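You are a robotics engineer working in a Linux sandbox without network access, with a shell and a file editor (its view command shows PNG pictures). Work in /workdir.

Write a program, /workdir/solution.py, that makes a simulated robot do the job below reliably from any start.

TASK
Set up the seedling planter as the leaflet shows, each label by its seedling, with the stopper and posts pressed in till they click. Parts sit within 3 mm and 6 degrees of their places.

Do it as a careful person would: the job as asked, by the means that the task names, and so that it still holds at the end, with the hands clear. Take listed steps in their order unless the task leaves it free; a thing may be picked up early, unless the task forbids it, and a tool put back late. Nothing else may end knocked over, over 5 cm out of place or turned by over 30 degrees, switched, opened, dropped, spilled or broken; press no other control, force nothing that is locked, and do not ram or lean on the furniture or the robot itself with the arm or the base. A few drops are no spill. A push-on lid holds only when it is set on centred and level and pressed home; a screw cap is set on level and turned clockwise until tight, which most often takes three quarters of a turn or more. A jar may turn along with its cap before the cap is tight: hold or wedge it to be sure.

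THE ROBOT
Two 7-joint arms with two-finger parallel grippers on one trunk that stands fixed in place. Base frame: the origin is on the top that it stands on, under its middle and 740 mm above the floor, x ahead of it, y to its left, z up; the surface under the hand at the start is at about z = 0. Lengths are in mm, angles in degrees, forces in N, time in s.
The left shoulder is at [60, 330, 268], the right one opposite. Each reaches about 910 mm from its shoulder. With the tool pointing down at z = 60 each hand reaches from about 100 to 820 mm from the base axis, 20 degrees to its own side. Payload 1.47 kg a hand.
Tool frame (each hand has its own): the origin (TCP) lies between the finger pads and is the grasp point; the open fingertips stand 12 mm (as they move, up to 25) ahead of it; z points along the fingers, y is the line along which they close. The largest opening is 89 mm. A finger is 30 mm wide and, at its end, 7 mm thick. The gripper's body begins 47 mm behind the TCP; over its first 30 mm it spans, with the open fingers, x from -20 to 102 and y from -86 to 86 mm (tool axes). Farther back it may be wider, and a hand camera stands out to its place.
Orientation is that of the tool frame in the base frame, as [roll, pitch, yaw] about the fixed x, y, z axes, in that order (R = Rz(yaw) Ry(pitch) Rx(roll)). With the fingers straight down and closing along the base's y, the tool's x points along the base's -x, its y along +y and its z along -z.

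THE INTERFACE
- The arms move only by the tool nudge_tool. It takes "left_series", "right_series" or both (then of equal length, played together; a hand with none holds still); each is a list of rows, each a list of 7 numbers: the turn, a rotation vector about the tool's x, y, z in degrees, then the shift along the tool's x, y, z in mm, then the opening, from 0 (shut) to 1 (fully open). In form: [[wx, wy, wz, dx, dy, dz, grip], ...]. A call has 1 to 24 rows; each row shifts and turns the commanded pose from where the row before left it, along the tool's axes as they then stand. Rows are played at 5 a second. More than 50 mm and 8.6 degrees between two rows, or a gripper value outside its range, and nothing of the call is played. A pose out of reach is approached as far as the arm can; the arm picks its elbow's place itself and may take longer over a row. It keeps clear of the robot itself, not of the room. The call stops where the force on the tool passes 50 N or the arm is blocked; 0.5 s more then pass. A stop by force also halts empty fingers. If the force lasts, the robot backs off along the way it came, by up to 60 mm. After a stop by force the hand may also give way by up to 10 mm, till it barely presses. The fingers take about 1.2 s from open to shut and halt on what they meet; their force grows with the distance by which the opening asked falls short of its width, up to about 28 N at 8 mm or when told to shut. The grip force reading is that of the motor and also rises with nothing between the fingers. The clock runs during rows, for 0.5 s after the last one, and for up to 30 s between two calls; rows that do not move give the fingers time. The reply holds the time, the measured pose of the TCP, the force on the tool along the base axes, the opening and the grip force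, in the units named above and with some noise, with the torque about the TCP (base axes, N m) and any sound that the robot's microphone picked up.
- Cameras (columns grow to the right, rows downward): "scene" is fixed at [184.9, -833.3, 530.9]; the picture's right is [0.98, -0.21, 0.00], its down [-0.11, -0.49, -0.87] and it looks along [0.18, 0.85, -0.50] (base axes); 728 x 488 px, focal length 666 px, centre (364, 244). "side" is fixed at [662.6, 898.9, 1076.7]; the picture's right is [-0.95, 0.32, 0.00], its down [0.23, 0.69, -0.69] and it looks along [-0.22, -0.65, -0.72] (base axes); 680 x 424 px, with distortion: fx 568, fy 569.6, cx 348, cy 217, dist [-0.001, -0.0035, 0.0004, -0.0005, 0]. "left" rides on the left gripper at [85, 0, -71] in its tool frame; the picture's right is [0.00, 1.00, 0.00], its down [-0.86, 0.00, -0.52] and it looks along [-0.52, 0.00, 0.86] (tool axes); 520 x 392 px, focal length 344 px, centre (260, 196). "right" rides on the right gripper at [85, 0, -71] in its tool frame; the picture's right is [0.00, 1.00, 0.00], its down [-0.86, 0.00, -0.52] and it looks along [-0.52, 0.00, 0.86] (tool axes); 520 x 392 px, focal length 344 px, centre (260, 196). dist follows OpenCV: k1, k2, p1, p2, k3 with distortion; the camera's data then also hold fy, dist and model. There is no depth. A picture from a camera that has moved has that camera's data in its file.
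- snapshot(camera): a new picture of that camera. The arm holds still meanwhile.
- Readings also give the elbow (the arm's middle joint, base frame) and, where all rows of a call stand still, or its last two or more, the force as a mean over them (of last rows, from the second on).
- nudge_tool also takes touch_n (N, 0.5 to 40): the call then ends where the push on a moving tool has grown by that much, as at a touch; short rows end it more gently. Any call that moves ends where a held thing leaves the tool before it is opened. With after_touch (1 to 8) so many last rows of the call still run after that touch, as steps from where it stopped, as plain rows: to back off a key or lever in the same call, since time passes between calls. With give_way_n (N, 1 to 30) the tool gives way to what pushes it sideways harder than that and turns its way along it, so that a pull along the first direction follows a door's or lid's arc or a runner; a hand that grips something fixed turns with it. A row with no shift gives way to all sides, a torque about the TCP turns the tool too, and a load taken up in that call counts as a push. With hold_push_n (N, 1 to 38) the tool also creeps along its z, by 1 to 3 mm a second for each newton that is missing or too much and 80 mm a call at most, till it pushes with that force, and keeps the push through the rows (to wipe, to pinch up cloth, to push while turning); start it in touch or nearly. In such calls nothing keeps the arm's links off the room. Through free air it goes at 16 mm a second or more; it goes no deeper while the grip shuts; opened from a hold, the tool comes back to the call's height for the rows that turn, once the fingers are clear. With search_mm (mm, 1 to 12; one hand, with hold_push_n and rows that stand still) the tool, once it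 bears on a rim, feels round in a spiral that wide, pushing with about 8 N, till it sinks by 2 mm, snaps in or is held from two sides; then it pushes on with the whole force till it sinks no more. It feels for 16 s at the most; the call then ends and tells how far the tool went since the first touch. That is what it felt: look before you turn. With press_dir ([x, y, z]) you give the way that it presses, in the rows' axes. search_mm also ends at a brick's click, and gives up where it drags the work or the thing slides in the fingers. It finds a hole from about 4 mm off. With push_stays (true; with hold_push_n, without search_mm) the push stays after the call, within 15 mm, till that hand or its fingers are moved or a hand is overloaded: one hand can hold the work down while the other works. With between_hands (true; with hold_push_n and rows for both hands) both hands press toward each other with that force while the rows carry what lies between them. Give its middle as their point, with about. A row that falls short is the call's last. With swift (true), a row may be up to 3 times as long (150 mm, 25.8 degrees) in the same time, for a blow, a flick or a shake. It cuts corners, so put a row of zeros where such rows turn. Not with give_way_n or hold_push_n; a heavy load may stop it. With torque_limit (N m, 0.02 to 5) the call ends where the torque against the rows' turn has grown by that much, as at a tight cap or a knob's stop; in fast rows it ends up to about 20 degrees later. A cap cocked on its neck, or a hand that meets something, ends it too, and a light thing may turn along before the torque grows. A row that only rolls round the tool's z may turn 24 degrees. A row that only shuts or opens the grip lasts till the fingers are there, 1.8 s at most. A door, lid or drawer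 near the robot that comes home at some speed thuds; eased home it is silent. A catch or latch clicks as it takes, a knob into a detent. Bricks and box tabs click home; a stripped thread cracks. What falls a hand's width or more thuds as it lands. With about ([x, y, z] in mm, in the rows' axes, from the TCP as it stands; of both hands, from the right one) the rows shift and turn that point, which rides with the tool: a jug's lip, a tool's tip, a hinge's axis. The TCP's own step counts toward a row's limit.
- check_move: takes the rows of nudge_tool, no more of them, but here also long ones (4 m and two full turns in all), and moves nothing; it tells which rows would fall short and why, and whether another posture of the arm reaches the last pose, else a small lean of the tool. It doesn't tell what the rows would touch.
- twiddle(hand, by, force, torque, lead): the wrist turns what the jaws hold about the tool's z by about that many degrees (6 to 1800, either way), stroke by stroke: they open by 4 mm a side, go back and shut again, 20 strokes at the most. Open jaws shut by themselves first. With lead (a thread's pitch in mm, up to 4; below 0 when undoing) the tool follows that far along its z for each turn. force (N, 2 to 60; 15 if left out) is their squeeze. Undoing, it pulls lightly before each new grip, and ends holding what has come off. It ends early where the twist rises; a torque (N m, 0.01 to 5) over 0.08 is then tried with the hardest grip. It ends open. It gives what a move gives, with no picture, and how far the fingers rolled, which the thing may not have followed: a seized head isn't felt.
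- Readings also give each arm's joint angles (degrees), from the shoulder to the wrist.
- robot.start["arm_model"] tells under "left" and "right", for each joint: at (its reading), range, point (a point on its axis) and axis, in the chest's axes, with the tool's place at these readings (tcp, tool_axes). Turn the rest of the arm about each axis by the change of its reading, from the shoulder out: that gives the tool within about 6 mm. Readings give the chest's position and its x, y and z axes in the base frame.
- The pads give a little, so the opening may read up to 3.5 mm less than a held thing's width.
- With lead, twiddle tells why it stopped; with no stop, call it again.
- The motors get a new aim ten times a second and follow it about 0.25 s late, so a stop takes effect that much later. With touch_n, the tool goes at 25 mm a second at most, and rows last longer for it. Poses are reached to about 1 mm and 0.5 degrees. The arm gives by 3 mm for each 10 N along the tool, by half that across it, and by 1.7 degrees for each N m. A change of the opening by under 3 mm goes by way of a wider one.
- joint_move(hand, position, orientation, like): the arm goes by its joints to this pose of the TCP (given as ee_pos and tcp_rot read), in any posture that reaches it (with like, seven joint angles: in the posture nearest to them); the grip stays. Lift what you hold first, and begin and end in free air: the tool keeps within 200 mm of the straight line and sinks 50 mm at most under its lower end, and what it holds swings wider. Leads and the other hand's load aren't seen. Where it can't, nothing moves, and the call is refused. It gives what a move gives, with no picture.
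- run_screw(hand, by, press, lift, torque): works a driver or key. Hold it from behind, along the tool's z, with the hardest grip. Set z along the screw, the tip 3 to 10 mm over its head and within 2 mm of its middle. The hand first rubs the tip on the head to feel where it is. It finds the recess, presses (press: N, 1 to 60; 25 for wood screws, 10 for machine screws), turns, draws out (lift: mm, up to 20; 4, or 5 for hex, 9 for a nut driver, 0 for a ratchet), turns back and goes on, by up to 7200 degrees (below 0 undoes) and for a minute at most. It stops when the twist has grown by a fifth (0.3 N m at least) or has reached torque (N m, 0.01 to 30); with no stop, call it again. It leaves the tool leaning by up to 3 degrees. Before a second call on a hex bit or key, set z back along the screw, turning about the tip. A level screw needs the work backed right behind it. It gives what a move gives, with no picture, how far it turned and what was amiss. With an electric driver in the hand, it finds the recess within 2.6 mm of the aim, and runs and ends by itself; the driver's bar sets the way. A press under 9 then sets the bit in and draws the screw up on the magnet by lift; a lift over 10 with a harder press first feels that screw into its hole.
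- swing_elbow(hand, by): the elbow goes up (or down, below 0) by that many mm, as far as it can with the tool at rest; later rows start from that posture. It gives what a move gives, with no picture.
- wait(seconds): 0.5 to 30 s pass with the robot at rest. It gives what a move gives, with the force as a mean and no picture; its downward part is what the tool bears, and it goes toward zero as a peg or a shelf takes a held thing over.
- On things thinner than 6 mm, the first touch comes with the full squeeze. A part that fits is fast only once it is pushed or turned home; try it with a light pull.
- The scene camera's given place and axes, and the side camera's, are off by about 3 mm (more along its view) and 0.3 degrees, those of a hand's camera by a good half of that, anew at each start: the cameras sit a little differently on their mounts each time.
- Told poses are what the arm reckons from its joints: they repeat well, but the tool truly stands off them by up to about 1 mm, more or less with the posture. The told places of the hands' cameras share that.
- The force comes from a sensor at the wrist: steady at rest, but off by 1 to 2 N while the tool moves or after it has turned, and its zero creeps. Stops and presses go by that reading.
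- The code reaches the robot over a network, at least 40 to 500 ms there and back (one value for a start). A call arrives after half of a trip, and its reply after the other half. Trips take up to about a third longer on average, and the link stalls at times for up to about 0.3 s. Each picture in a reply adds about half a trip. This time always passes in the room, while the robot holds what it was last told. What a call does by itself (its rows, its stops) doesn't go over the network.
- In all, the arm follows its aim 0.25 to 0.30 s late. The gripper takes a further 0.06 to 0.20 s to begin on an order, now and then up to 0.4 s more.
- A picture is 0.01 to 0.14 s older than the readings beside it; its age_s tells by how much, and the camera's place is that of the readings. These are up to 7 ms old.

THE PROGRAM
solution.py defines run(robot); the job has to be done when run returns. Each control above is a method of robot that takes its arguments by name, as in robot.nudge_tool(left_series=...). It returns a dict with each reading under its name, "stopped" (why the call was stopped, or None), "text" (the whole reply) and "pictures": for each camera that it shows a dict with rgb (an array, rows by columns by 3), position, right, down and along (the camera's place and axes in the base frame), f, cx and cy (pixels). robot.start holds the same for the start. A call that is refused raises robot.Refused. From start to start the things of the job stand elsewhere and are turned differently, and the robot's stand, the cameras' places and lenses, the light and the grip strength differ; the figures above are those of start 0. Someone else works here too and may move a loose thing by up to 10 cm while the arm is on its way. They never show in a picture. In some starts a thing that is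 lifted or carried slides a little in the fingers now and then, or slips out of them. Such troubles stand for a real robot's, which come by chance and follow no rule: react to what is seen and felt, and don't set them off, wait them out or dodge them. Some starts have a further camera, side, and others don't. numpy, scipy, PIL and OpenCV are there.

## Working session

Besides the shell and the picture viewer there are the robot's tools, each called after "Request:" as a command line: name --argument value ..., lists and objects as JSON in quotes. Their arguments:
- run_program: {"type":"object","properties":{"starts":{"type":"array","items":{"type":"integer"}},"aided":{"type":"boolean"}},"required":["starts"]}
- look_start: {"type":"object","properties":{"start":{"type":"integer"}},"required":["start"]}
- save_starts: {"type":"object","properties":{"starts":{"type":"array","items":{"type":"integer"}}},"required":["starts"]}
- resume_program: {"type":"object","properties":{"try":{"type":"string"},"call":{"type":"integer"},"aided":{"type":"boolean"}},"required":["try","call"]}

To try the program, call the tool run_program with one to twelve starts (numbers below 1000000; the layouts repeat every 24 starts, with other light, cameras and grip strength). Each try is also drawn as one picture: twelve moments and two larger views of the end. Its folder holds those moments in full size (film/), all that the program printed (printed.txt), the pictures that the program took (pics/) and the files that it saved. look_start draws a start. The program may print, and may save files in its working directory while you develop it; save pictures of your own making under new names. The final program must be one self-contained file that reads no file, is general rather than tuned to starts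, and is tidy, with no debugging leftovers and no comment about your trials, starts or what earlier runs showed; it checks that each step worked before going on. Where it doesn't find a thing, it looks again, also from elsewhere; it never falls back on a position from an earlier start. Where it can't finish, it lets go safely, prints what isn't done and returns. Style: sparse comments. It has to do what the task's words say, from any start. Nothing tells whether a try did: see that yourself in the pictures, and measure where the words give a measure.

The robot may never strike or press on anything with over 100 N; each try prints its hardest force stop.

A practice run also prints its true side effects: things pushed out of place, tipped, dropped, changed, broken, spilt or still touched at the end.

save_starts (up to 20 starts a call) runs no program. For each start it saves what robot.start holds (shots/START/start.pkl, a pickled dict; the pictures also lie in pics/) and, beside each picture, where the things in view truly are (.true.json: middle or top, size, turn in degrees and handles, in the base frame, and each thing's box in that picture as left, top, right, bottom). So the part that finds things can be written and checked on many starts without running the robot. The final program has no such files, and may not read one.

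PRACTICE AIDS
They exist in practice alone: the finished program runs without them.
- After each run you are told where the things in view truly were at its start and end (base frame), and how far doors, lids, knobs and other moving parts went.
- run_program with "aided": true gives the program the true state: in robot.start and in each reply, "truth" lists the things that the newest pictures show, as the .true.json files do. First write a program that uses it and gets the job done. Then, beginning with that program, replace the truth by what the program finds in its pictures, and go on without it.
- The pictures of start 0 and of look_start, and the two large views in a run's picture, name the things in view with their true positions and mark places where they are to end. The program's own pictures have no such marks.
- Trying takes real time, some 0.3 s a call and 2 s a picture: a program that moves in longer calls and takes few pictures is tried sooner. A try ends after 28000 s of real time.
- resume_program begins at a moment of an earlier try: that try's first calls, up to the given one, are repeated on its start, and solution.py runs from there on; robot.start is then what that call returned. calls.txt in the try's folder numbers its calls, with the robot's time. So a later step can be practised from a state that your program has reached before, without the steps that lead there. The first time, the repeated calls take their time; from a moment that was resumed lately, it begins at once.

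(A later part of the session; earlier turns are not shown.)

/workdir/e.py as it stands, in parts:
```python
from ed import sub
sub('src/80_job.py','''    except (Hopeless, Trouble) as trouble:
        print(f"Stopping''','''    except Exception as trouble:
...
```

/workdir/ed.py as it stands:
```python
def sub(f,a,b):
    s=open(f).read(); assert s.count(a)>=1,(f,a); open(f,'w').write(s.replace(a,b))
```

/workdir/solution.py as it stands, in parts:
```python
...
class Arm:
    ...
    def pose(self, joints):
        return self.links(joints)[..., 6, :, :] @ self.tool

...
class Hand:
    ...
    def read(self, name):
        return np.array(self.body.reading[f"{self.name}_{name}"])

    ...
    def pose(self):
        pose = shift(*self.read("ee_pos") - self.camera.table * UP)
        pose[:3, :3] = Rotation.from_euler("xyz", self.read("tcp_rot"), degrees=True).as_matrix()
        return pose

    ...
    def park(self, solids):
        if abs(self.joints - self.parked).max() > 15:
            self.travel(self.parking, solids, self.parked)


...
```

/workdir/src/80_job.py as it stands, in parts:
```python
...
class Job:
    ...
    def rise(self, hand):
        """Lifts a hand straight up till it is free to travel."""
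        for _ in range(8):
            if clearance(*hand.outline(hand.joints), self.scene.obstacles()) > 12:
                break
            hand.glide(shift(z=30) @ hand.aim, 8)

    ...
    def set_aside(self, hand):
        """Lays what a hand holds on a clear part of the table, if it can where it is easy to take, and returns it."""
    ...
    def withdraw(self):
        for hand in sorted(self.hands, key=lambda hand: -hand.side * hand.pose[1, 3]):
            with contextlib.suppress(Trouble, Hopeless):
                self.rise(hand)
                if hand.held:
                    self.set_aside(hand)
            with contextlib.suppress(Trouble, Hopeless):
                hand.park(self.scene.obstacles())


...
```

Request:
run_program --starts '[156,157,158,159,160,161,162,166,167,170]'

```text
start 156: the program ran to its end; ended at 971 s after 579 calls; force stops 0; side effects: none; picture: runs/022_start156/film.png
truly, at the start (base frame, mm): planter trough middle [340.0, 196.0, 38.0], turned -86.0 degrees; planter deck middle [461.0, 467.0, 11.0], turned -5.0 degrees; net cup middle [81.0, 69.0, 26.0], turned -6.0 degrees; basil seedling middle [357.0, -118.0, 44.0], turned 2.0 degrees; basil label middle [415.0, -190.0, 26.0], turned -100.0 degrees; net cup middle [80.0, -132.0, 26.0], turned 42.0 degrees; radish seedling middle [327.0, -276.0, 44.0], turned -169.0 degrees; radish label middle [444.0, -33.0, 26.0], turned -100.0 degrees; net cup middle [216.0, -113.0, 26.0], turned -132.0 degrees; squash seedling middle [303.0, -53.0, 44.0], turned -161.0 degrees; squash label middle [429.0, -112.0, 26.0], turned -100.0 degrees; grow light bar middle [198.0, 212.0, 10.0], turned -101.0 degrees; filler stopper middle [214.0, 610.0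, 12.0], turned 52.0 degrees; lamp post middle [415.0, 626.0, 95.0], turned -108.0 degrees; lamp post middle [476.0, 606.0, 95.0], turned -108.0 degrees; label holder middle [429.0, -112.0, 9.0], turned -100.0 degrees
truly, at the end (base frame, mm): planter trough middle [339.0, 194.0, 38.0], turned -86.0 degrees; planter deck middle [339.0, 195.0, 69.0], turned -86.0 degrees; net cup middle [356.0, 142.0, 54.0], turned -62.0 degrees; basil seedling middle [345.0, 292.0, 76.0], turned 36.0 degrees; basil label middle [294.0, 288.0, 88.0], turned -86.0 degrees; net cup middle [345.0, 292.0, 54.0], turned 77.0 degrees; radish seedling middle [350.0, 217.0, 76.0], turned -89.0 degrees; radish label middle [300.0, 214.0, 88.0], turned -86.0 degrees; net cup middle [350.0, 217.0, 54.0], turned 37.0 degrees; squash seedling middle [356.0, 142.0, 76.0], turned -157.0 degrees; squash label middle [305.0, 139.0, 88.0], turned -86.0 degrees; grow light bar middle [339.0, 194.0, 233.0], turned -86.0 degrees; filler stopper middle [360.0, 82.0, 71.0], turned -79.0 degrees; lamp post middle [328.0, 351.0, 151.0], turned -176.0 degrees; lamp post middle [350.0, 37.0, 151.0], turned -131.0 degrees

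start 157: the program ran to its end; ended at 838 s after 574 calls; force stops 0; side effects: none; picture: runs/022_start157/film.png
truly, at the start (base frame, mm): planter trough middle [410.0, 13.0, 38.0], turned 100.0 degrees; planter deck middle [428.0, 275.0, 11.0], turned -2.0 degrees; net cup middle [329.0, -311.0, 26.0], turned -20.0 degrees; basil seedling middle [169.0, -315.0, 44.0], turned -24.0 degrees; basil label middle [461.0, -387.0, 26.0], turned -95.0 degrees; net cup middle [169.0, -228.0, 26.0], turned 82.0 degrees; radish seedling middle [345.0, -412.0, 44.0], turned 162.0 degrees; radish label middle [476.0, -227.0, 26.0], turned -95.0 degrees; net cup middle [242.0, -378.0, 26.0], turned -105.0 degrees; squash seedling middle [254.0, -287.0, 44.0], turned 5.0 degrees; squash label middle [468.0, -307.0, 26.0], turned -95.0 degrees; grow light bar middle [145.0, 77.0, 10.0], turned -71.0 degrees; filler stopper middle [263.0, 456.0, 12.0], turned 82.0 degrees; lamp post middle [439.0, 422.0, 95.0], turned -98.0 degrees; lamp post middle [503.0, 413.0, 95.0], turned -98.0 degrees; leaflet middle [643.0, -118.0, 133.0], turned -97.0 degrees
truly, at the end (base frame, mm): planter trough middle [411.0, 13.0, 38.0], turned 100.0 degrees; planter deck middle [410.0, 12.0, 69.0], turned 100.0 degrees; net cup middle [390.0, 62.0, 54.0], turned 20.0 degrees; basil seedling middle [416.0, -87.0, 76.0], turned -29.0 degrees; basil label middle [465.0, -76.0, 88.0], turned 101.0 degrees; net cup middle [403.0, -12.0, 54.0], turned 32.0 degrees; radish seedling middle [403.0, -12.0, 76.0], turned -83.0 degrees; radish label middle [452.0, -3.0, 88.0], turned 100.0 degrees; net cup middle [416.0, -86.0, 54.0], turned -21.0 degrees; squash seedling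 middle [389.0, 62.0, 76.0], turned 45.0 degrees; squash label middle [438.0, 71.0, 88.0], turned 100.0 degrees; grow light bar middle [411.0, 12.0, 233.0], turned -80.0 degrees; filler stopper middle [378.0, 122.0, 71.0], turned -15.0 degrees; lamp post middle [439.0, -142.0, 151.0], turned -154.0 degrees; lamp post middle [382.0, 167.0, 151.0], turned -140.0 degrees

start 158: the program ran to its end; ended at 897 s after 628 calls; force stops 0; side effects: none; picture: runs/022_start158/film.png
truly, at the start (base frame, mm): planter trough middle [344.0, -97.0, 38.0], turned -90.0 degrees; planter deck middle [395.0, 166.0, 11.0], turned 4.0 degrees; net cup middle [144.0, -114.0, 26.0], turned 138.0 degrees; basil seedling middle [338.0, -399.0, 44.0], turned -51.0 degrees; basil label middle [435.0, -539.0, 26.0], turned -96.0 degrees; net cup middle [460.0, -231.0, 26.0], turned -143.0 degrees; radish seedling middle [297.0, -504.0, 44.0], turned -22.0 degrees; radish label middle [452.0, -380.0, 26.0], turned -96.0 degrees; net cup middle [174.0, -427.0, 26.0], turned 44.0 degrees; squash seedling middle [331.0, -311.0, 44.0], turned 103.0 degrees; squash label middle [443.0, -460.0, 26.0], turned -96.0 degrees; grow light bar middle [243.0, -149.0, 10.0], turned -90.0 degrees; filler stopper middle [386.0, 377.0, 12.0], turned 155.0 degrees; lamp post middle [387.0, 295.0, 95.0], turned -103.0 degrees; lamp post middle [450.0, 281.0, 95.0], turned -103.0 degrees
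truly, at the end (base frame, mm): planter trough middle [344.0, -97.0, 38.0], turned -90.0 degrees; planter deck middle [343.0, -96.0, 69.0], turned -90.0 degrees; net cup middle [355.0, 1.0, 54.0], turned -178.0 degrees; basil seedling middle [355.0, 2.0, 76.0], turned 84.0 degrees; basil label middle [305.0, 1.0, 88.0], turned -90.0 degrees; net cup middle [355.0, -73.0, 54.0], turned -142.0 degrees; radish seedling middle [355.0, -74.0, 76.0], turned 98.0 degrees; radish label middle [305.0, -74.0, 88.0], turned -90.0 degrees; net cup middle [355.0, -148.0, 54.0], turned 105.0 degrees; squash seedling middle [355.0, -149.0, 76.0], turned 103.0 degrees; squash label middle [305.0, -149.0, 88.0], turned -90.0 degrees; grow light bar middle [343.0, -97.0, 233.0], turned -90.0 degrees; filler stopper middle [355.0, -210.0, 71.0], turned -26.0 degrees; lamp post middle [343.0, 60.0, 151.0], turned -135.0 degrees; lamp post middle [344.0, -254.0, 151.0], turned -105.0 degrees

start 159: the program ran to its end; ended at 839 s after 561 calls; force stops 0; side effects: none; picture: runs/022_start159/film.png
truly, at the start (base frame, mm): planter trough middle [378.0, 189.0, 38.0], turned -78.0 degrees; planter deck middle [277.0, 487.0, 11.0], turned 180.0 degrees; net cup middle [339.0, -209.0, 26.0], turned 92.0 degrees; basil seedling middle [343.0, -123.0, 44.0], turned 100.0 degrees; basil label middle [505.0, -210.0, 26.0], turned -72.0 degrees; net cup middle [104.0, 51.0, 26.0], turned 31.0 degrees; radish seedling middle [275.0, -95.0, 44.0], turned 65.0 degrees; radish label middle [454.0, -58.0, 26.0], turned -72.0 degrees; net cup middle [73.0, -179.0, 26.0], turned 163.0 degrees; squash seedling middle [356.0, -65.0, 44.0], turned -91.0 degrees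; squash label middle [479.0, -134.0, 26.0], turned -72.0 degrees; grow light bar middle [229.0, 209.0, 10.0], turned -90.0 degrees; filler stopper middle [298.0, 659.0, 12.0], turned 41.0 degrees; lamp post middle [325.0, 589.0, 95.0], turned -87.0 degrees; lamp post middle [390.0, 592.0, 95.0], turned -87.0 degrees; label holder middle [479.0, -134.0, 9.0], turned -72.0 degrees
truly, at the end (base frame, mm): planter trough middle [378.0, 189.0, 38.0], turned -78.0 degrees; planter deck middle [379.0, 190.0, 69.0], turned -78.0 degrees; net cup middle [371.0, 287.0, 54.0], turned -166.0 degrees; basil seedling middle [371.0, 287.0, 76.0], turned 157.0 degrees; basil label middle [321.0, 277.0, 88.0], turned -78.0 degrees; net cup middle [387.0, 214.0, 54.0], turned 43.0 degrees; radish seedling middle [387.0, 214.0, 76.0], turned 3.0 degrees; radish label middle [337.0, 203.0, 88.0], turned -78.0 degrees; net cup middle [403.0, 140.0, 54.0], turned -79.0 degrees; squash seedling middle [403.0, 139.0, 76.0], turned -78.0 degrees; squash label middle [353.0, 130.0, 88.0], turned -78.0 degrees; grow light bar middle [379.0, 189.0, 233.0], turned -78.0 degrees; filler stopper middle [415.0, 81.0, 71.0], turned -112.0 degrees; lamp post middle [345.0, 343.0, 151.0], turned -153.0 degrees; lamp post middle [412.0, 36.0, 151.0], turned -138.0 degrees

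start 160: the program ran to its end; ended at 918 s after 555 calls; force stops 0; side effects: none; picture: runs/022_start160/film.png
truly, at the start (base frame, mm): planter trough middle [332.0, 203.0, 38.0], turned -92.0 degrees; planter deck middle [493.0, 280.0, 11.0], turned -92.0 degrees; net cup middle [258.0, -86.0, 26.0], turned -56.0 degrees; basil seedling middle [343.0, -149.0, 44.0], turned -170.0 degrees; basil label middle [508.0, -102.0, 26.0], turned -104.0 degrees; net cup middle [165.0, -75.0, 26.0], turned -162.0 degrees; radish seedling middle [419.0, -218.0, 44.0], turned 110.0 degrees; radish label middle [547.0, 53.0, 26.0], turned -104.0 degrees; net cup middle [86.0, 105.0, 26.0], turned 108.0 degrees; squash seedling middle [443.0, -81.0, 44.0], turned -69.0 degrees; squash label middle [528.0, -24.0, 26.0], turned -104.0 degrees; grow light bar middle [217.0, 232.0, 10.0], turned 93.0 degrees; filler stopper middle [288.0, 639.0, 12.0], turned -179.0 degrees; lamp post middle [301.0, 464.0, 95.0], turned -99.0 degrees; lamp post middle [365.0, 454.0, 95.0], turned -99.0 degrees; label holder middle [528.0, -24.0, 9.0], turned -104.0 degrees
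truly, at the end (base frame, mm): planter trough middle [331.0, 202.0, 38.0], turned -91.0 degrees; planter deck middle [331.0, 203.0, 69.0], turned -91.0 degrees; net cup middle [344.0, 225.0, 54.0], turned 15.0 degrees; basil seedling middle [346.0, 300.0, 76.0], turned -172.0 degrees; basil label middle [295.0, 301.0, 88.0], turned -91.0 degrees; net cup middle [346.0, 300.0, 54.0], turned -148.0 degrees; radish seedling middle [344.0, 225.0, 76.0], turned 168.0 degrees; radish label middle [294.0, 226.0, 88.0], turned -91.0 degrees; net cup middle [343.0, 150.0, 54.0], turned 76.0 degrees; squash seedling middle [343.0, 150.0, 76.0], turned 35.0 degrees; squash label middle [292.0, 151.0, 88.0], turned -91.0 degrees; grow light bar middle [331.0, 202.0, 233.0], turned 89.0 degrees; filler stopper middle [341.0, 89.0, 71.0], turned 30.0 degrees; lamp post middle [334.0, 359.0, 151.0], turned -121.0 degrees; lamp post middle [328.0, 45.0, 151.0], turned -136.0 degrees

start 161: the program ran to its end; ended at 1103 s after 634 calls; force stops 0; side effects: none; picture: runs/022_start161/film.png
truly, at the start (base frame, mm): planter trough middle [380.0, 184.0, 38.0], turned -87.0 degrees; planter deck middle [448.0, 485.0, 11.0], turned -6.0 degrees; net cup middle [58.0, 98.0, 26.0], turned 121.0 degrees; basil seedling middle [365.0, -109.0, 44.0], turned -101.0 degrees; basil label middle [424.0, -200.0, 26.0], turned -94.0 degrees; net cup middle [530.0, -197.0, 26.0], turned 68.0 degrees; radish seedling middle [247.0, -216.0, 44.0], turned -160.0 degrees; radish label middle [435.0, -40.0, 26.0], turned -94.0 degrees; net cup middle [136.0, -90.0, 26.0], turned -137.0 degrees; squash seedling middle [278.0, -82.0, 44.0], turned -81.0 degrees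; squash label middle [430.0, -120.0, 26.0], turned -94.0 degrees; grow light bar middle [262.0, 173.0, 10.0], turned -88.0 degrees; filler stopper middle [216.0, 559.0, 12.0], turned -63.0 degrees; lamp post middle [401.0, 624.0, 95.0], turned -82.0 degrees; lamp post middle [466.0, 633.0, 95.0], turned -82.0 degrees; label holder middle [430.0, -120.0, 9.0], turned -94.0 degrees
truly, at the end (base frame, mm): planter trough middle [380.0, 184.0, 38.0], turned -87.0 degrees; planter deck middle [381.0, 183.0, 69.0], turned -87.0 degrees; net cup middle [396.0, 130.0, 54.0], turned 140.0 degrees; basil seedling middle [388.0, 279.0, 76.0], turned -97.0 degrees; basil label middle [338.0, 278.0, 88.0], turned -87.0 degrees; net cup middle [392.0, 205.0, 54.0], turned 71.0 degrees; radish seedling middle [392.0, 204.0, 76.0], turned -99.0 degrees; radish label middle [342.0, 203.0, 88.0], turned -87.0 degrees; net cup middle [388.0, 280.0, 54.0], turned -69.0 degrees; squash seedling middle [396.0, 130.0, 76.0], turned -77.0 degrees; squash label middle [346.0, 128.0, 88.0], turned -87.0 degrees; grow light bar middle [380.0, 184.0, 233.0], turned -87.0 degrees; filler stopper middle [399.0, 70.0, 71.0], turned 165.0 degrees; lamp post middle [371.0, 341.0, 151.0], turned -87.0 degrees; lamp post middle [388.0, 27.0, 151.0], turned -131.0 degrees

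start 162: the program ran to its end; ended at 475 s after 249 calls; force stops 0; side effects: planter stopper on the floor; picture: runs/022_start162/film.png
truly, at the start (base frame, mm): planter trough middle [405.0, -16.0, 38.0], turned -89.0 degrees; planter deck middle [320.0, 247.0, 11.0], turned 3.0 degrees; net cup middle [565.0, -378.0, 26.0], turned -69.0 degrees; basil seedling middle [255.0, -390.0, 44.0], turned -128.0 degrees; basil label middle [418.0, -434.0, 26.0], turned -88.0 degrees; net cup middle [263.0, -254.0, 26.0], turned 63.0 degrees; radish seedling middle [235.0, -484.0, 44.0], turned 116.0 degrees; radish label middle [412.0, -275.0, 26.0], turned -88.0 degrees; net cup middle [517.0, -208.0, 26.0], turned 66.0 degrees; squash seedling middle [353.0, -315.0, 44.0], turned -19.0 degrees; squash label middle [415.0, -355.0, 26.0], turned -88.0 degrees; grow light bar middle [234.0, -18.0, 10.0], turned 115.0 degrees; filler stopper middle [202.0, 398.0, 12.0], turned -2.0 degrees; lamp post middle [362.0, 401.0, 95.0], turned -90.0 degrees; lamp post middle [427.0, 400.0, 95.0], turned -90.0 degrees; leaflet middle [695.0, 11.0, 133.0], turned -85.0 degrees
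truly, at the end (base frame, mm): planter trough middle [405.0, -16.0, 38.0], turned -89.0 degrees; planter deck middle [406.0, -16.0, 69.0], turned -89.0 degrees; net cup middle [565.0, -378.0, 26.0], turned -69.0 degrees; basil seedling middle [255.0, -390.0, 44.0], turned -128.0 degrees; basil label middle [418.0, -434.0, 26.0], turned -88.0 degrees; net cup middle [263.0, -254.0, 26.0], turned 63.0 degrees; radish seedling middle [235.0, -484.0, 44.0], turned 116.0 degrees; radish label middle [412.0, -275.0, 26.0], turned -88.0 degrees; net cup middle [517.0, -208.0, 26.0], turned 66.0 degrees; squash seedling middle [353.0, -315.0, 44.0], turned -19.0 degrees; squash label middle [415.0, -355.0, 26.0], turned -88.0 degrees; grow light bar middle [234.0, -18.0, 10.0], turned 115.0 degrees; lamp post middle [362.0, 401.0, 95.0], turned -90.0 degrees; lamp post middle [427.0, 400.0, 95.0], turned -90.0 degrees

start 166: the program ran to its end; ended at 1053 s after 575 calls; force stops 0; side effects: none; picture: runs/022_start166/film.png
truly, at the start (base frame, mm): planter trough middle [352.0, -95.0, 38.0], turned -83.0 degrees; planter deck middle [329.0, 194.0, 11.0], turned 0.0 degrees; net cup middle [358.0, -626.0, 26.0], turned -57.0 degrees; basil seedling middle [303.0, -313.0, 44.0], turned 71.0 degrees; basil label middle [433.0, -520.0, 26.0], turned -96.0 degrees; net cup middle [247.0, -442.0, 26.0], turned -145.0 degrees; radish seedling middle [363.0, -458.0, 44.0], turned 30.0 degrees; radish label middle [451.0, -361.0, 26.0], turned -96.0 degrees; net cup middle [133.0, -483.0, 26.0], turned 30.0 degrees; squash seedling middle [332.0, -384.0, 44.0], turned 153.0 degrees; squash label middle [442.0, -441.0, 26.0], turned -96.0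 degrees; grow light bar middle [219.0, -150.0, 10.0], turned 87.0 degrees; filler stopper middle [185.0, 328.0, 12.0], turned 126.0 degrees; lamp post middle [359.0, 332.0, 95.0], turned -93.0 degrees; lamp post middle [424.0, 328.0, 95.0], turned -93.0 degrees; leaflet middle [628.0, -186.0, 133.0], turned -100.0 degrees
truly, at the end (base frame, mm): planter trough middle [352.0, -95.0, 38.0], turned -83.0 degrees; planter deck middle [353.0, -95.0, 69.0], turned -83.0 degrees; net cup middle [353.0, 2.0, 54.0], turned 26.0 degrees; basil seedling middle [354.0, 2.0, 76.0], turned 32.0 degrees; basil label middle [303.0, -4.0, 88.0], turned -83.0 degrees; net cup middle [372.0, -146.0, 54.0], turned -155.0 degrees; radish seedling middle [362.0, -72.0, 76.0], turned 172.0 degrees; radish label middle [312.0, -78.0, 88.0], turned -83.0 degrees; net cup middle [362.0, -72.0, 54.0], turned 82.0 degrees; squash seedling middle [371.0, -146.0, 76.0], turned -64.0 degrees; squash label middle [322.0, -152.0, 88.0], turned -83.0 degrees; grow light bar middle [353.0, -95.0, 233.0], turned 97.0 degrees; filler stopper middle [379.0, -207.0, 71.0], turned -123.0 degrees; lamp post middle [333.0, 61.0, 151.0], turned -158.0 degrees; lamp post middle [372.0, -251.0, 151.0], turned -158.0 degrees

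start 167: the program ran to its end; ended at 1053 s after 623 calls; force stops 0; side effects: none; picture: runs/022_start167/film.png
truly, at the start (base frame, mm): planter trough middle [191.0, -90.0, 38.0], turned -78.0 degrees; planter deck middle [401.0, 173.0, 11.0], turned 1.0 degrees; net cup middle [103.0, -496.0, 26.0], turned 79.0 degrees; basil seedling middle [283.0, -418.0, 44.0], turned 59.0 degrees; basil label middle [428.0, -491.0, 26.0], turned -91.0 degrees; net cup middle [338.0, -103.0, 26.0], turned -4.0 degrees; radish seedling middle [465.0, -596.0, 44.0], turned 164.0 degrees; radish label middle [432.0, -331.0, 26.0], turned -91.0 degrees; net cup middle [523.0, -437.0, 26.0], turned -67.0 degrees; squash seedling middle [346.0, -395.0, 44.0], turned 148.0 degrees; squash label middle [430.0, -411.0, 26.0], turned -91.0 degrees; grow light bar middle [454.0, -108.0, 10.0], turned -102.0 degrees; filler stopper middle [210.0, 279.0, 12.0], turned -34.0 degrees; lamp post middle [373.0, 311.0, 95.0], turned -84.0 degrees; lamp post middle [438.0, 318.0, 95.0], turned -84.0 degrees; label holder middle [430.0, -411.0, 9.0], turned -91.0 degrees
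truly, at the end (base frame, mm): planter trough middle [189.0, -91.0, 38.0], turned -78.0 degrees; planter deck middle [189.0, -91.0, 69.0], turned -78.0 degrees; net cup middle [212.0, -141.0, 54.0], turned 166.0 degrees; basil seedling middle [182.0, 7.0, 76.0], turned 70.0 degrees; basil label middle [132.0, -4.0, 88.0], turned -78.0 degrees; net cup middle [182.0, 7.0, 54.0], turned 7.0 degrees; radish seedling middle [197.0, -67.0, 76.0], turned -48.0 degrees; radish label middle [147.0, -77.0, 88.0], turned -78.0 degrees; net cup middle [197.0, -67.0, 54.0], turned -93.0 degrees; squash seedling middle [212.0, -141.0, 76.0], turned -106.0 degrees; squash label middle [162.0, -150.0, 88.0], turned -79.0 degrees; grow light bar middle [190.0, -91.0, 233.0], turned -78.0 degrees; filler stopper middle [224.0, -200.0, 71.0], turned -7.0 degrees; lamp post middle [157.0, 62.0, 151.0], turned -139.0 degrees; lamp post middle [221.0, -245.0, 151.0], turned -1.0 degrees

start 170: the program ran to its end; ended at 931 s after 613 calls; force stops 0; side effects: none; picture: runs/022_start170/film.png
truly, at the start (base frame, mm): planter trough middle [370.0, 109.0, 38.0], turned -87.0 degrees; planter deck middle [371.0, 366.0, 11.0], turned -2.0 degrees; net cup middle [506.0, 116.0, 26.0], turned -162.0 degrees; basil seedling middle [358.0, -236.0, 44.0], turned -128.0 degrees; basil label middle [493.0, -306.0, 26.0], turned -99.0 degrees; net cup middle [99.0, 123.0, 26.0], turned 176.0 degrees; radish seedling middle [346.0, -338.0, 44.0], turned -94.0 degrees; radish label middle [518.0, -148.0, 26.0], turned -99.0 degrees; net cup middle [34.0, -173.0, 26.0], turned 78.0 degrees; squash seedling middle [362.0, -126.0, 44.0], turned 75.0 degrees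; squash label middle [505.0, -227.0, 26.0], turned -99.0 degrees; grow light bar middle [230.0, 83.0, 10.0], turned -88.0 degrees; filler stopper middle [153.0, 478.0, 12.0], turned 138.0 degrees; lamp post middle [298.0, 467.0, 95.0], turned -91.0 degrees; lamp post middle [363.0, 466.0, 95.0], turned -91.0 degrees; label holder middle [505.0, -227.0, 9.0], turned -99.0 degrees
truly, at the end (base frame, mm): planter trough middle [370.0, 108.0, 38.0], turned -87.0 degrees; planter deck middle [370.0, 109.0, 69.0], turned -87.0 degrees; net cup middle [381.0, 132.0, 54.0], turned -161.0 degrees; basil seedling middle [378.0, 207.0, 76.0], turned -141.0 degrees; basil label middle [327.0, 204.0, 88.0], turned -87.0 degrees; net cup middle [385.0, 57.0, 54.0], turned 134.0 degrees; radish seedling middle [382.0, 132.0, 76.0], turned 14.0 degrees; radish label middle [331.0, 129.0, 88.0], turned -87.0 degrees; net cup middle [377.0, 207.0, 54.0], turned 140.0 degrees; squash seedling middle [385.0, 57.0, 76.0], turned 93.0 degrees; squash label middle [335.0, 54.0, 88.0], turned -86.0 degrees; grow light bar middle [370.0, 109.0, 233.0], turned -87.0 degrees; filler stopper middle [388.0, -4.0, 71.0], turned 45.0 degrees; lamp post middle [361.0, 265.0, 151.0], turned -117.0 degrees; lamp post middle [379.0, -49.0, 151.0], turned -147.0 degrees
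```

```bash
cd /workdir && cat > sumr.sh <<'E'
#!/bin/bash
for d in runs/$1_*; do echo "$d snaps=$(grep -ac 'heard: snap' $d/printed.txt) thuds=$(grep -ac 'thud' $d/printed.txt) lean=$(grep -ac 'leant\|blocked' $d/printed.txt) $(grep -a 'set up\|Not done' $d/printed.txt)"; grep -a "^Setting\|^Stopping" $d/printed.txt | cut -c1-140; done
E
chmod +x sumr.sh; ./sumr.sh 022
```

```text
runs/022_start156 snaps=3 thuds=0 lean=0 The planter is set up.
runs/022_start157 snaps=3 thuds=0 lean=0 The planter is set up.
Setting the stopper: the stopper is not where it was.
runs/022_start158 snaps=3 thuds=0 lean=0 The planter is set up.
Setting the stopper: the stopper is not where it was.
runs/022_start159 snaps=3 thuds=0 lean=0 The planter is set up.
runs/022_start160 snaps=3 thuds=0 lean=0 The planter is set up.
runs/022_start161 snaps=3 thuds=0 lean=0 The planter is set up.
Setting the net cup: the net cup is not where it was.
runs/022_start162 snaps=0 thuds=2 lean=0 Not done: stopper, net cup, net cup, net cup, basil seedling, radish seedling, squash seedling, basil label, radish label, squash label, post, post, light bar.
Setting the stopper: the stopper is not where it was.
Setting the stopper: the stopper slipped out.
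Stopping: the stopper cannot be found.
runs/022_start166 snaps=3 thuds=0 lean=0 The planter is set up.
runs/022_start167 snaps=3 thuds=0 lean=0 The planter is set up.
Setting the net cup: the net cup slipped out.
runs/022_start170 snaps=3 thuds=0 lean=0 The planter is set up.
```

```bash
cd /workdir && grep -a -n "PLAN.*STOPPER\|slipped\|thud" runs/022_start162/printed.txt | cut -c1-200; grep -a -B32 -A14 "slipped out" runs/022_start162/printed.txt | cut -c1-330 | head -70
```

```text
133:PLAN 24 STOPPER left c14 g1 w26 r42 t15 left c11 g1 w26 r10 t15
168:PLAN 47 STOPPER left c15 g1 w26 r49 t15 left c11 g1 w26 r10 t15
188:  # 282.3 joint l [321.7 445.3 265.2]  -> [321.5, 445.1, 265.1] [179.5, 8.6, 75.5] F[0.1, 0.0, -0.1] T[-0.01, 0.0, -0.01] o0.0/22.3 [-43. -34.  12. 140.  13.  80.  38.] ['heard: thud, thud', 'stop
189:  # 283.9 nudge l 1x[0. 0. 0. 0. 0. 0.] g11  -> [321.4, 445.2, 265.0] [179.5, 8.6, 75.5] F[0.0, -0.1, 0.0] T[0.0, 0.0, -0.01] o10.8/0.1  ['heard: thud']
190:Setting the stopper: the stopper slipped out.
PIC 25 left call 127
SEARCH 28 stopper [23, 24, 25] 1.89 [126. 461.  12.] 147 1
  # 239.2 nudge l 1x[0. 0. 0. 0. 0. 0.] g89  -> [152.6, 483.2, 342.7] [179.9, -7.9, 119.9] F[-0.5, -0.5, -0.4] T[0.07, -0.07, -0.02] o88.7/0.0  
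  # 241.1 joint l [126.5 485.1 164.2]  -> [126.9, 485.4, 163.9] [-180.0, -8.1, 89.8] F[-0.1, -0.4, 0.1] T[0.05, -0.02, 0.0] o88.7/0.1 [-26. -93. -30. 176. -37.  92.  62.] 
  # 242.4 wait l []  -> [126.5, 485.6, 164.3] [180.0, -8.0, 90.0] F[-0.1, -0.4, -0.3] T[0.06, -0.01, 0.01] o88.7/0.1  
PIC 26 left call 131
  # 245.9 joint l [150.9 460.7 164.2]  -> [150.4, 461.0, 164.0] [-179.9, -8.2, 0.1] F[0.3, 0.2, -0.2] T[-0.02, 0.03, 0.0] o88.7/0.1 [-34. -91. -30. 176. -25.  87. -35.] 
  # 247.3 wait l []  -> [150.4, 460.9, 164.0] [-179.9, -8.2, 0.1] F[0.0, 0.2, -0.3] T[-0.02, -0.01, 0.0] o88.7/0.1  
PIC 27 left call 134
SEARCH 29 stopper [26, 27] 1.91 [126. 461.  12.] 0 0
PLAN 47 STOPPER left c15 g1 w26 r49 t15 left c11 g1 w26 r10 t15
  # 254.7 nudge l 1x[0. 0. 0. 0. 0. 0.] g44  -> [150.4, 460.9, 164.0] [-179.9, -8.2, 0.1] F[0.0, 0.0, -0.4] T[0.0, -0.01, 0.0] o44.8/0.1  
  # 256.3 joint l [220.3 461.2 164.3]  -> [220.2, 461.6, 164.2] [-179.9, -8.0, 0.1] F[0.4, 0.0, -0.2] T[0.0, 0.06, 0.0] o44.8/0.0 [-20. -70. -26. 173. -22.  69. -24.] 
  # 258.1 joint l [175.1 472.4 191.8]  -> [174.8, 472.8, 192.1] [-178.7, 1.7, 40.4] F[0.0, 0.0, -0.2] T[0.02, 0.0, 0.0] o44.8/0.1 [-60. -64.   9. 167.   7.  78. -17.] 
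  # 259.9 joint l [196.7 463.7 151.4]  -> [196.6, 463.9, 151.1] [179.8, 15.5, 74.8] F[-0.2, -0.2, -0.1] T[0.01, -0.02, 0.0] o44.8/0.0 [-97. -55.  42. 161.  33.  85.  -8.] 
  # 261.2 joint l [126.7 463.7 151.4]  -> [126.1, 463.9, 150.9] [179.5, 15.3, 74.8] F[-0.1, -0.1, -0.1] T[0.01, 0.0, 0.0] o44.8/0.1 [-100.  -60.   31.  167.   24.   86.  -18.] 
  # 262.6 wait l []  -> [126.6, 464.0, 151.2] [179.8, 15.4, 74.8] F[-0.1, -0.1, -0.1] T[0.01, -0.01, 0.0] o44.8/0.0  
PIC 28 left call 141
FIT 48 measure STOPPER [28] 1.0 [-0.2  0.1  0.1] [ 0.   0.  -0.1] 0.94 31
  # 264.6 nudge l 3x[ 0.4 -0.1  0.  12.4  0.2 45. ] g44  -> [126.7, 463.2, 104.6] [-179.7, 15.7, 74.9] F[-0.3, -0.1, 0.3] T[0.02, -0.04, 0.01] o44.8/0.0  
  # 267.1 nudge l 6x[ 0.   0.   0.   8.   0.  28.9] g44 {'touch_n': 5} -> [126.6, 463.6, 74.8] [-179.7, 15.6, 74.9] F[0.3, -0.2, -0.2] T[0.02, 0.04, -0.02] o44.8/0.1  
  # 268.5 wait l []  -> [126.7, 463.6, 74.9] [-179.7, 15.5, 74.9] F[0.1, 0.2, 0.0] T[-0.01, 0.01, -0.01] o44.8/0.1  
PIC 29 left call 145
FIT 49 measure STOPPER [29] 1.0 [ 0.4  0.5 -0. ] [ 0.2 -0.   0. ] 0.88 29
  # 270.7 nudge l 4x[ 0.   0.2 -0.   4.9  0.3 16.3] g44 {'touch_n': 5} -> [126.8, 463.2, 57.7] [-179.7, 15.6, 74.9] F[0.0, 0.0, -0.2] T[-0.01, 0.02, 0.0] o44.8/0.1  
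  # 272.6 nudge l 5x[ 0.  -0.  -0.   4.7  0.  17.4] g44 {'touch_n': 3} -> [126.6, 463.3, 40.2] [-179.8, 15.5, 74.9] F[0.0, -0.1, -0.3] T[0.0, 0.0, -0.01] o44.8/0.0  
  # 274.2 nudge l 1x[0. 0. 0. 0. 0. 0.] g0  -> [126.6, 463.6, 39.7] [-179.8, 15.4, 74.9] F[0.2, -0.1, 0.1] T[0.02, 0.02, -0.01] o25.6/26.5  
  # 276.1 nudge l 5x[  0.    0.    0.   -5.3  -0.1 -19.3] g0  -> [127.3, 463.0, 60.7] [-179.8, 15.4, 74.9] F[0.2, 0.0, -0.2] T[0.0, 0.02, -0.01] o25.6/27.4  
  # 278.3 nudge l 7x[ -0.2   0.3   0.1 -23.3  -0.1 -88.3] g0  -> [126.8, 463.9, 151.3] [-179.7, 15.1, 74.8] F[0.4, -0.2, -0.4] T[0.02, 0.06, -0.02] o25.6/26.9  
  # 280.0 joint l [126.7 463.8 219.8]  -> [126.8, 463.9, 220.1] [-179.8, 15.0, 74.6] F[0.3, -0.3, 0.3] T[0.06, 0.04, -0.01] o25.6/26.8 [-87. -58.  15. 158.  11.  94.  -6.] 
  # 282.3 joint l [321.7 445.3 265.2]  -> [321.5, 445.1, 265.1] [179.5, 8.6, 75.5] F[0.1, 0.0, -0.1] T[-0.01, 0.0, -0.01] o0.0/22.3 [-43. -34.  12. 140.  13.  80.  38.] ['heard: thud, thud', 'stopped (left hand): the held thing left the tool; the commanded pose is now the measured one']
  # 283.9 nudge l 1x[0. 0. 0. 0. 0. 0.] g11  -> [321.4, 445.2, 265.0] [179.5, 8.6, 75.5] F[0.0, -0.1, 0.0] T[0.0, 0.0, -0.01] o10.8/0.1  ['heard: thud']
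Setting the stopper: the stopper slipped out.
  # 285.5 nudge l 4x[  0.    0.   -0.   -4.5   0.3 -29.7] g11  -> [321.8, 445.6, 295.1] [179.5, 8.6, 75.5] F[0.5, 0.0, 0.1] T[0.01, 0.06, -0.02] o10.8/0.1  
  # 287.6 nudge l 1x[0. 0. 0. 0. 0. 0.] g89  -> [322.0, 445.3, 294.7] [179.5, 8.6, 75.5] F[0.1, 0.0, -0.3] T[0.0, 0.01, -0.01] o88.7/0.0  
  # 289.1 joint l [372.  533.  342.7]  -> [371.8, 533.8, 342.4] [179.8, -7.9, 60.1] F[0.5, 0.2, -0.4] T[-0.02, 0.06, 0.01] o88.7/0.1 [-30. -26.  -1. 125.  -4.  74.  30.] 
  # 290.5 wait l []  -> [371.7, 533.3, 342.6] [179.8, -8.1, 60.1] F[0.4, -0.3, -0.2] T[0.05, 0.06, 0.0] o88.7/0.2  
PIC 30 left call 158
  # 293.7 joint l [237.4 496.9 342.7]  -> [236.8, 497.2, 342.7] [-180.0, -8.0, 149.9] F[-0.2, -0.7, -0.2] T[0.1, -0.03, -0.01] o88.7/0.1 [-37. -44.   0. 134.  -7.  93. 114.] 
  # 295.1 wait l []  -> [237.1, 497.1, 342.7] [179.9, -8.0, 150.0] F[-0.2, -0.6, -0.3] T[0.08, -0.03, -0.01] o88.7/0.1  
PIC 31 left call 161
  # 299.8 joint l [408.1 398.4 342.7]  -> [408.4, 398.2, 342.5] [-179.9, -7.9, -30.0] F[0.4, -0.2, -0.3] T[0.03, 0.05, 0.0] o88.7/0.0 [-13. -29.  -1. 127.   5.  76. -45.] 
  # 301.2 wait l []  -> [408.3, 398.3, 342.5] [-179.8, -8.0, -29.9] F[0.4, 0.0, -0.3] T[0.0, 0.05, -0.01] o88.7/0.1  
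PIC 32 left call 164
SEARCH 50 stopper [30, 31, 32] 0.2 [ 419. -130.   71.] -89 0
  # 307.5 nudge l 1x[0. 0. 0. 0. 0. 0.] g89  -> [408.3, 398.3, 342.5] [-179.8, -8.0, -29.9] F[0.5, -0.2, 0.0] T[0.04, 0.07, -0.01] o88.7/0.0  
  # 309.4 joint l [265.4 430.7 342.7]  -> [265.2, 430.4, 342.9] [-179.8, -8.0, -29.9] F[0.6, -0.3, 0.0] T[0.05, 0.07, 0.0] o88.7/0.0 [-34. -53.   0. 140.   7.  90. -64.] 
```

View /workdir/runs/022_start162/film.png

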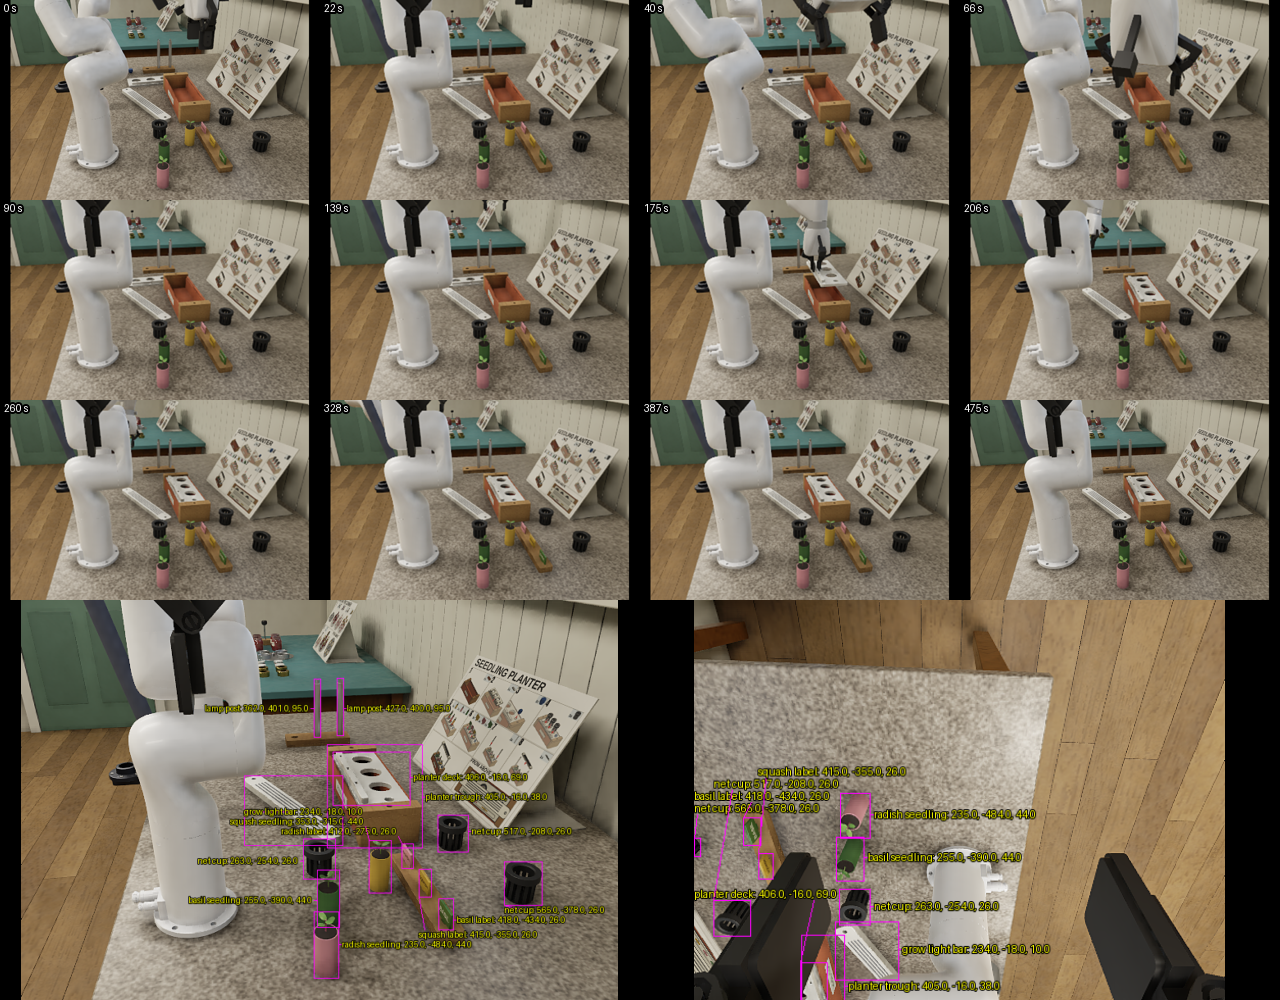

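```bash
cd /workdir && for d in runs/016_* runs/019_* runs/02[0-2]_*; do grep -a -B3 "slipped out" $d/printed.txt | grep -a "left the tool\|slipped out" | sed -e 's/F\[.*o\([0-9.]*\)\/[0-9.]*/o\1/' | cut -c1-130 | sed "s|^|${d#runs/} |"; done | cut -c1-150
```

```text
016_start107   # 497.3 joint r [450.2 -96.2 169.2]  -> [456.2, -118.1, 167.2] [-180.0, 0.2, 83.1] o0.0 [ 14.   0.  14. 127.  -0.  53. -55.] ['h
016_start107 Setting the basil label: the basil label slipped out.
016_start107   # 809.6 joint r [ 411.6 -663.9  324.7]  -> [410.8, -665.2, 324.5] [180.0, 0.1, -150.0] o0.0 [-35.   1.  -8. 100.   0.  79. 106.]
016_start107 Setting the squash label: the squash label slipped out.
016_start98   # 686.0 joint r [335.1  53.7 171.3]  -> [334.7, 53.8, 171.5] [180.0, 0.2, 93.3] o0.0 [ 53.   4.   1. 122.  -0.  54. -39.] ['hear
016_start98 Setting the squash label: the squash label slipped out.
019_start130   # 557.5 nudge r 6x[ -0.    0.   -0.    0.1   0.  -87.6] g0  -> [438.5, -299.1, 140.0] [-179.7, 0.1, -89.8] o0.0  ['stopped in ro
019_start130 Setting the basil label: the basil label slipped out.
019_start130   # 720.5 joint r [363.5  82.1 171.7]  -> [391.7, 32.7, 169.3] [-180.0, 0.3, 47.8] o0.0 [ 41.   8.   6. 117.  -1.  55.   0.] ['hea
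019_start130 Setting the radish label: the radish label slipped out.
019_start132   # 148.3 nudge l 8x[   0.    -0.    -0.     0.1    0.1 -115.6] g0  -> [458.9, 429.9, 158.3] [-179.9, -0.5, -5.6] o0.0  ['stopped 
019_start132 Setting the deck: the deck slipped out.
019_start132 Setting the deck: the deck slipped out.
019_start133   # 259.9 joint l [370.5 386.5 159.6]  -> [370.6, 385.5, 159.3] [-179.5, 0.9, -39.9] o0.0 [ -8. -25.  -1. 153.  -2.  52. -48.] ['h
019_start133 Setting the stopper: the stopper slipped out.
019_start135   # 699.7 nudge l 6x[  0.   -0.   -0.    0.1   0.1 -87.6] g0  -> [454.2, -59.6, 75.2] [-179.7, -0.6, -71.2] o0.0  ['stopped in row
019_start135 Setting the radish label: the radish label slipped out.
019_start138   # 571.4 nudge r 6x[ -0.    0.   -0.    0.    0.1 -87.6] g0  -> [415.1, -354.1, 148.1] [179.6, -0.2, 91.7] o0.0  ['stopped in row
019_start138 Setting the squash label: the squash label slipped out.
020_start141   # 370.4 joint l [517.  231.5 270.3]  -> [502.4, 439.6, 317.7] [180.0, 1.0, 46.8] o11.3 [ -9.  -4.  -5. 106.   0.  78.  33.] ['he
020_start141 Setting the net cup: the net cup slipped out.
020_start144   # 592.2 nudge r 6x[ -0.    0.    0.   -0.3  -0.  -88. ] g0  -> [436.0, -295.7, 92.4] [-179.8, 0.2, 89.2] o0.0  ['stopped in row 
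020_start144 Setting the squash label: the squash label slipped out.
020_start145 Setting the basil seedling: the basil seedling slipped out.
020_start146   # 905.1 nudge r 5x[  0.    0.   -0.   -0.1   0.  -20. ] g0  -> [230.2, 82.2, 48.9] [-179.8, 0.1, 92.2] o0.0  ['stopped in row 5 
020_start146 Setting the light bar: the light bar slipped out.
020_start148   # 626.0 nudge r 6x[ -0.    0.    0.    0.1   0.6 -87.5] g0  -> [451.9, -288.0, 148.9] [179.4, -0.1, 86.5] o0.0  ['stopped in row
020_start148 Setting the basil label: the basil label slipped out.
020_start149   # 707.0 nudge l 8x[  -0.    -0.    -0.1   -0.5    0.3 -118.7] g0  -> [144.7, -27.1, 147.7] [-179.8, -0.2, -82.7] o0.0  ['stopped
020_start149 Setting the light bar: the light bar slipped out.
021_start151   # 273.8 joint r [349.   33.6 181.5]  -> [349.1, 33.5, 181.5] [-179.8, -0.2, -30.1] o20.7 [ 41.   2.  11. 123.  -1.  55.  82.] ['
021_start151 Setting the net cup: the net cup slipped out.
022_start162   # 282.3 joint l [321.7 445.3 265.2]  -> [321.5, 445.1, 265.1] [179.5, 8.6, 75.5] o0.0 [-43. -34.  12. 140.  13.  80.  38.] ['hea
022_start162 Setting the stopper: the stopper slipped out.
022_start167   # 330.9 nudge r 7x[ -0.   -0.    0.    0.1   0.  -96. ] g0  -> [523.5, -436.9, 89.1] [179.8, -0.4, -14.5] o0.0  ['stopped in row
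022_start167 Setting the net cup: the net cup slipped out.
```

```bash
cd /workdir && cat > e9.py <<'E'
from ed import sub
sub('src/80_job.py',"""        for hand in sorted(self.hands, key=lambda hand: -hand.side * hand.pose[1, 3]):
            with contextlib.suppress(Trouble, Hopeless):
                self.rise(hand)
                if hand.held:
                    self.set_aside(hand)
            with contextlib.suppress(Trouble, Hopeless):
                hand.park(""","""        \"\"\"Puts down what the hands hold and parks them, with three attempts each.\"\"\"
        for hand in 3 * sorted(self.hands, key=lambda hand: -hand.side * hand.pose[1, 3]):
            with contextlib.suppress(Trouble, Hopeless):
                self.rise(hand)
                if hand.held:
                    self.set_aside(hand)
                hand.park(""")
E
python3 e9.py; ./build.sh; cat build.sh; awk 'length>120' solution.py; wc -l solution.py; grep -n "open(\|pickle\|truth\|print(\|import " solution.py; grep -n "#" solution.py | cut -c1-130; python3 -c "import ast;ast.parse(open('solution.py').read())"; tail -24 solution.py; rm -rf src_bak11; cp -r src src_bak11; cp solution.py solution_clean_v1.txt
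```

```text
#!/bin/bash
cd /workdir; python3 - "$@" <<'P'
import sys,glob
parts=[open(f).read().strip('\n') for f in sorted(glob.glob('src/[0-9]*.py'))]
open('lib.py','w').write('\n\n\n'.join(parts)+'\n')
parts+=[open(f).read().strip('\n') for f in sys.argv[1:]]
open('solution.py','w').write('\n\n\n'.join(parts)+'\n')
P
python3 -m py_compile solution.py
1856 solution.py
2:import collections
3:import contextlib
4:import itertools
5:import re
6:import warnings
8:import cv2
9:import numpy as np
10:from scipy.ndimage import gaussian_filter
11:from scipy.optimize import least_squares
12:from scipy.spatial.transform import Rotation
1617:            print(f"The {part.name} is in place.")
1634:                print(f"Setting the {thing.name}: {trouble}.")
1853:        print(f"Stopping: {trouble}.")
1856:    print(f"Not done: {missing}." if missing else "The planter is set up.")
37:# ---------------------------------------------------------------- poses (4 x 4, mm and degrees)
174:# ---------------------------------------------------------------- the robot's shape
291:# ---------------------------------------------------------------- moving
521:# ---------------------------------------------------------------- the kit
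731:# ---------------------------------------------------------------- pictures
913:# ---------------------------------------------------------------- finding things
915:# Log of red over green, of green over blue and of brightness, against the table's: none, full, full, none.
1061:# ---------------------------------------------------------------- finding a part that lies anyhow
1194:# ---------------------------------------------------------------- choosing hands, grips and places
1361:# ---------------------------------------------------------------- keeping track of the table
1584:# ---------------------------------------------------------------- the job
        if abs(hand.pose[2, 3] - stance.tool[2, 3]) < 12:
            hand.glide(shift(*way) @ hand.aim, 3, hold_push_n=5, press_dir=hand.downward)
        hand.move(stance.lift @ hand.aim, 10)
        return thing

    def withdraw(self):
        """Puts down what the hands hold and parks them, with three attempts each."""
        for hand in 3 * sorted(self.hands, key=lambda hand: -hand.side * hand.pose[1, 3]):
            with contextlib.suppress(Trouble, Hopeless):
                self.rise(hand)
                if hand.held:
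                    self.set_aside(hand)
                hand.park(self.scene.obstacles())


def run(robot):
    job = Job(robot)
    try:
        job.work()
    except Exception as trouble:
        print(f"Stopping: {trouble}.")
    job.withdraw()
    missing = ", ".join(part.name for part in job.left_to_do())
    print(f"Not done: {missing}." if missing else "The planter is set up.")
```

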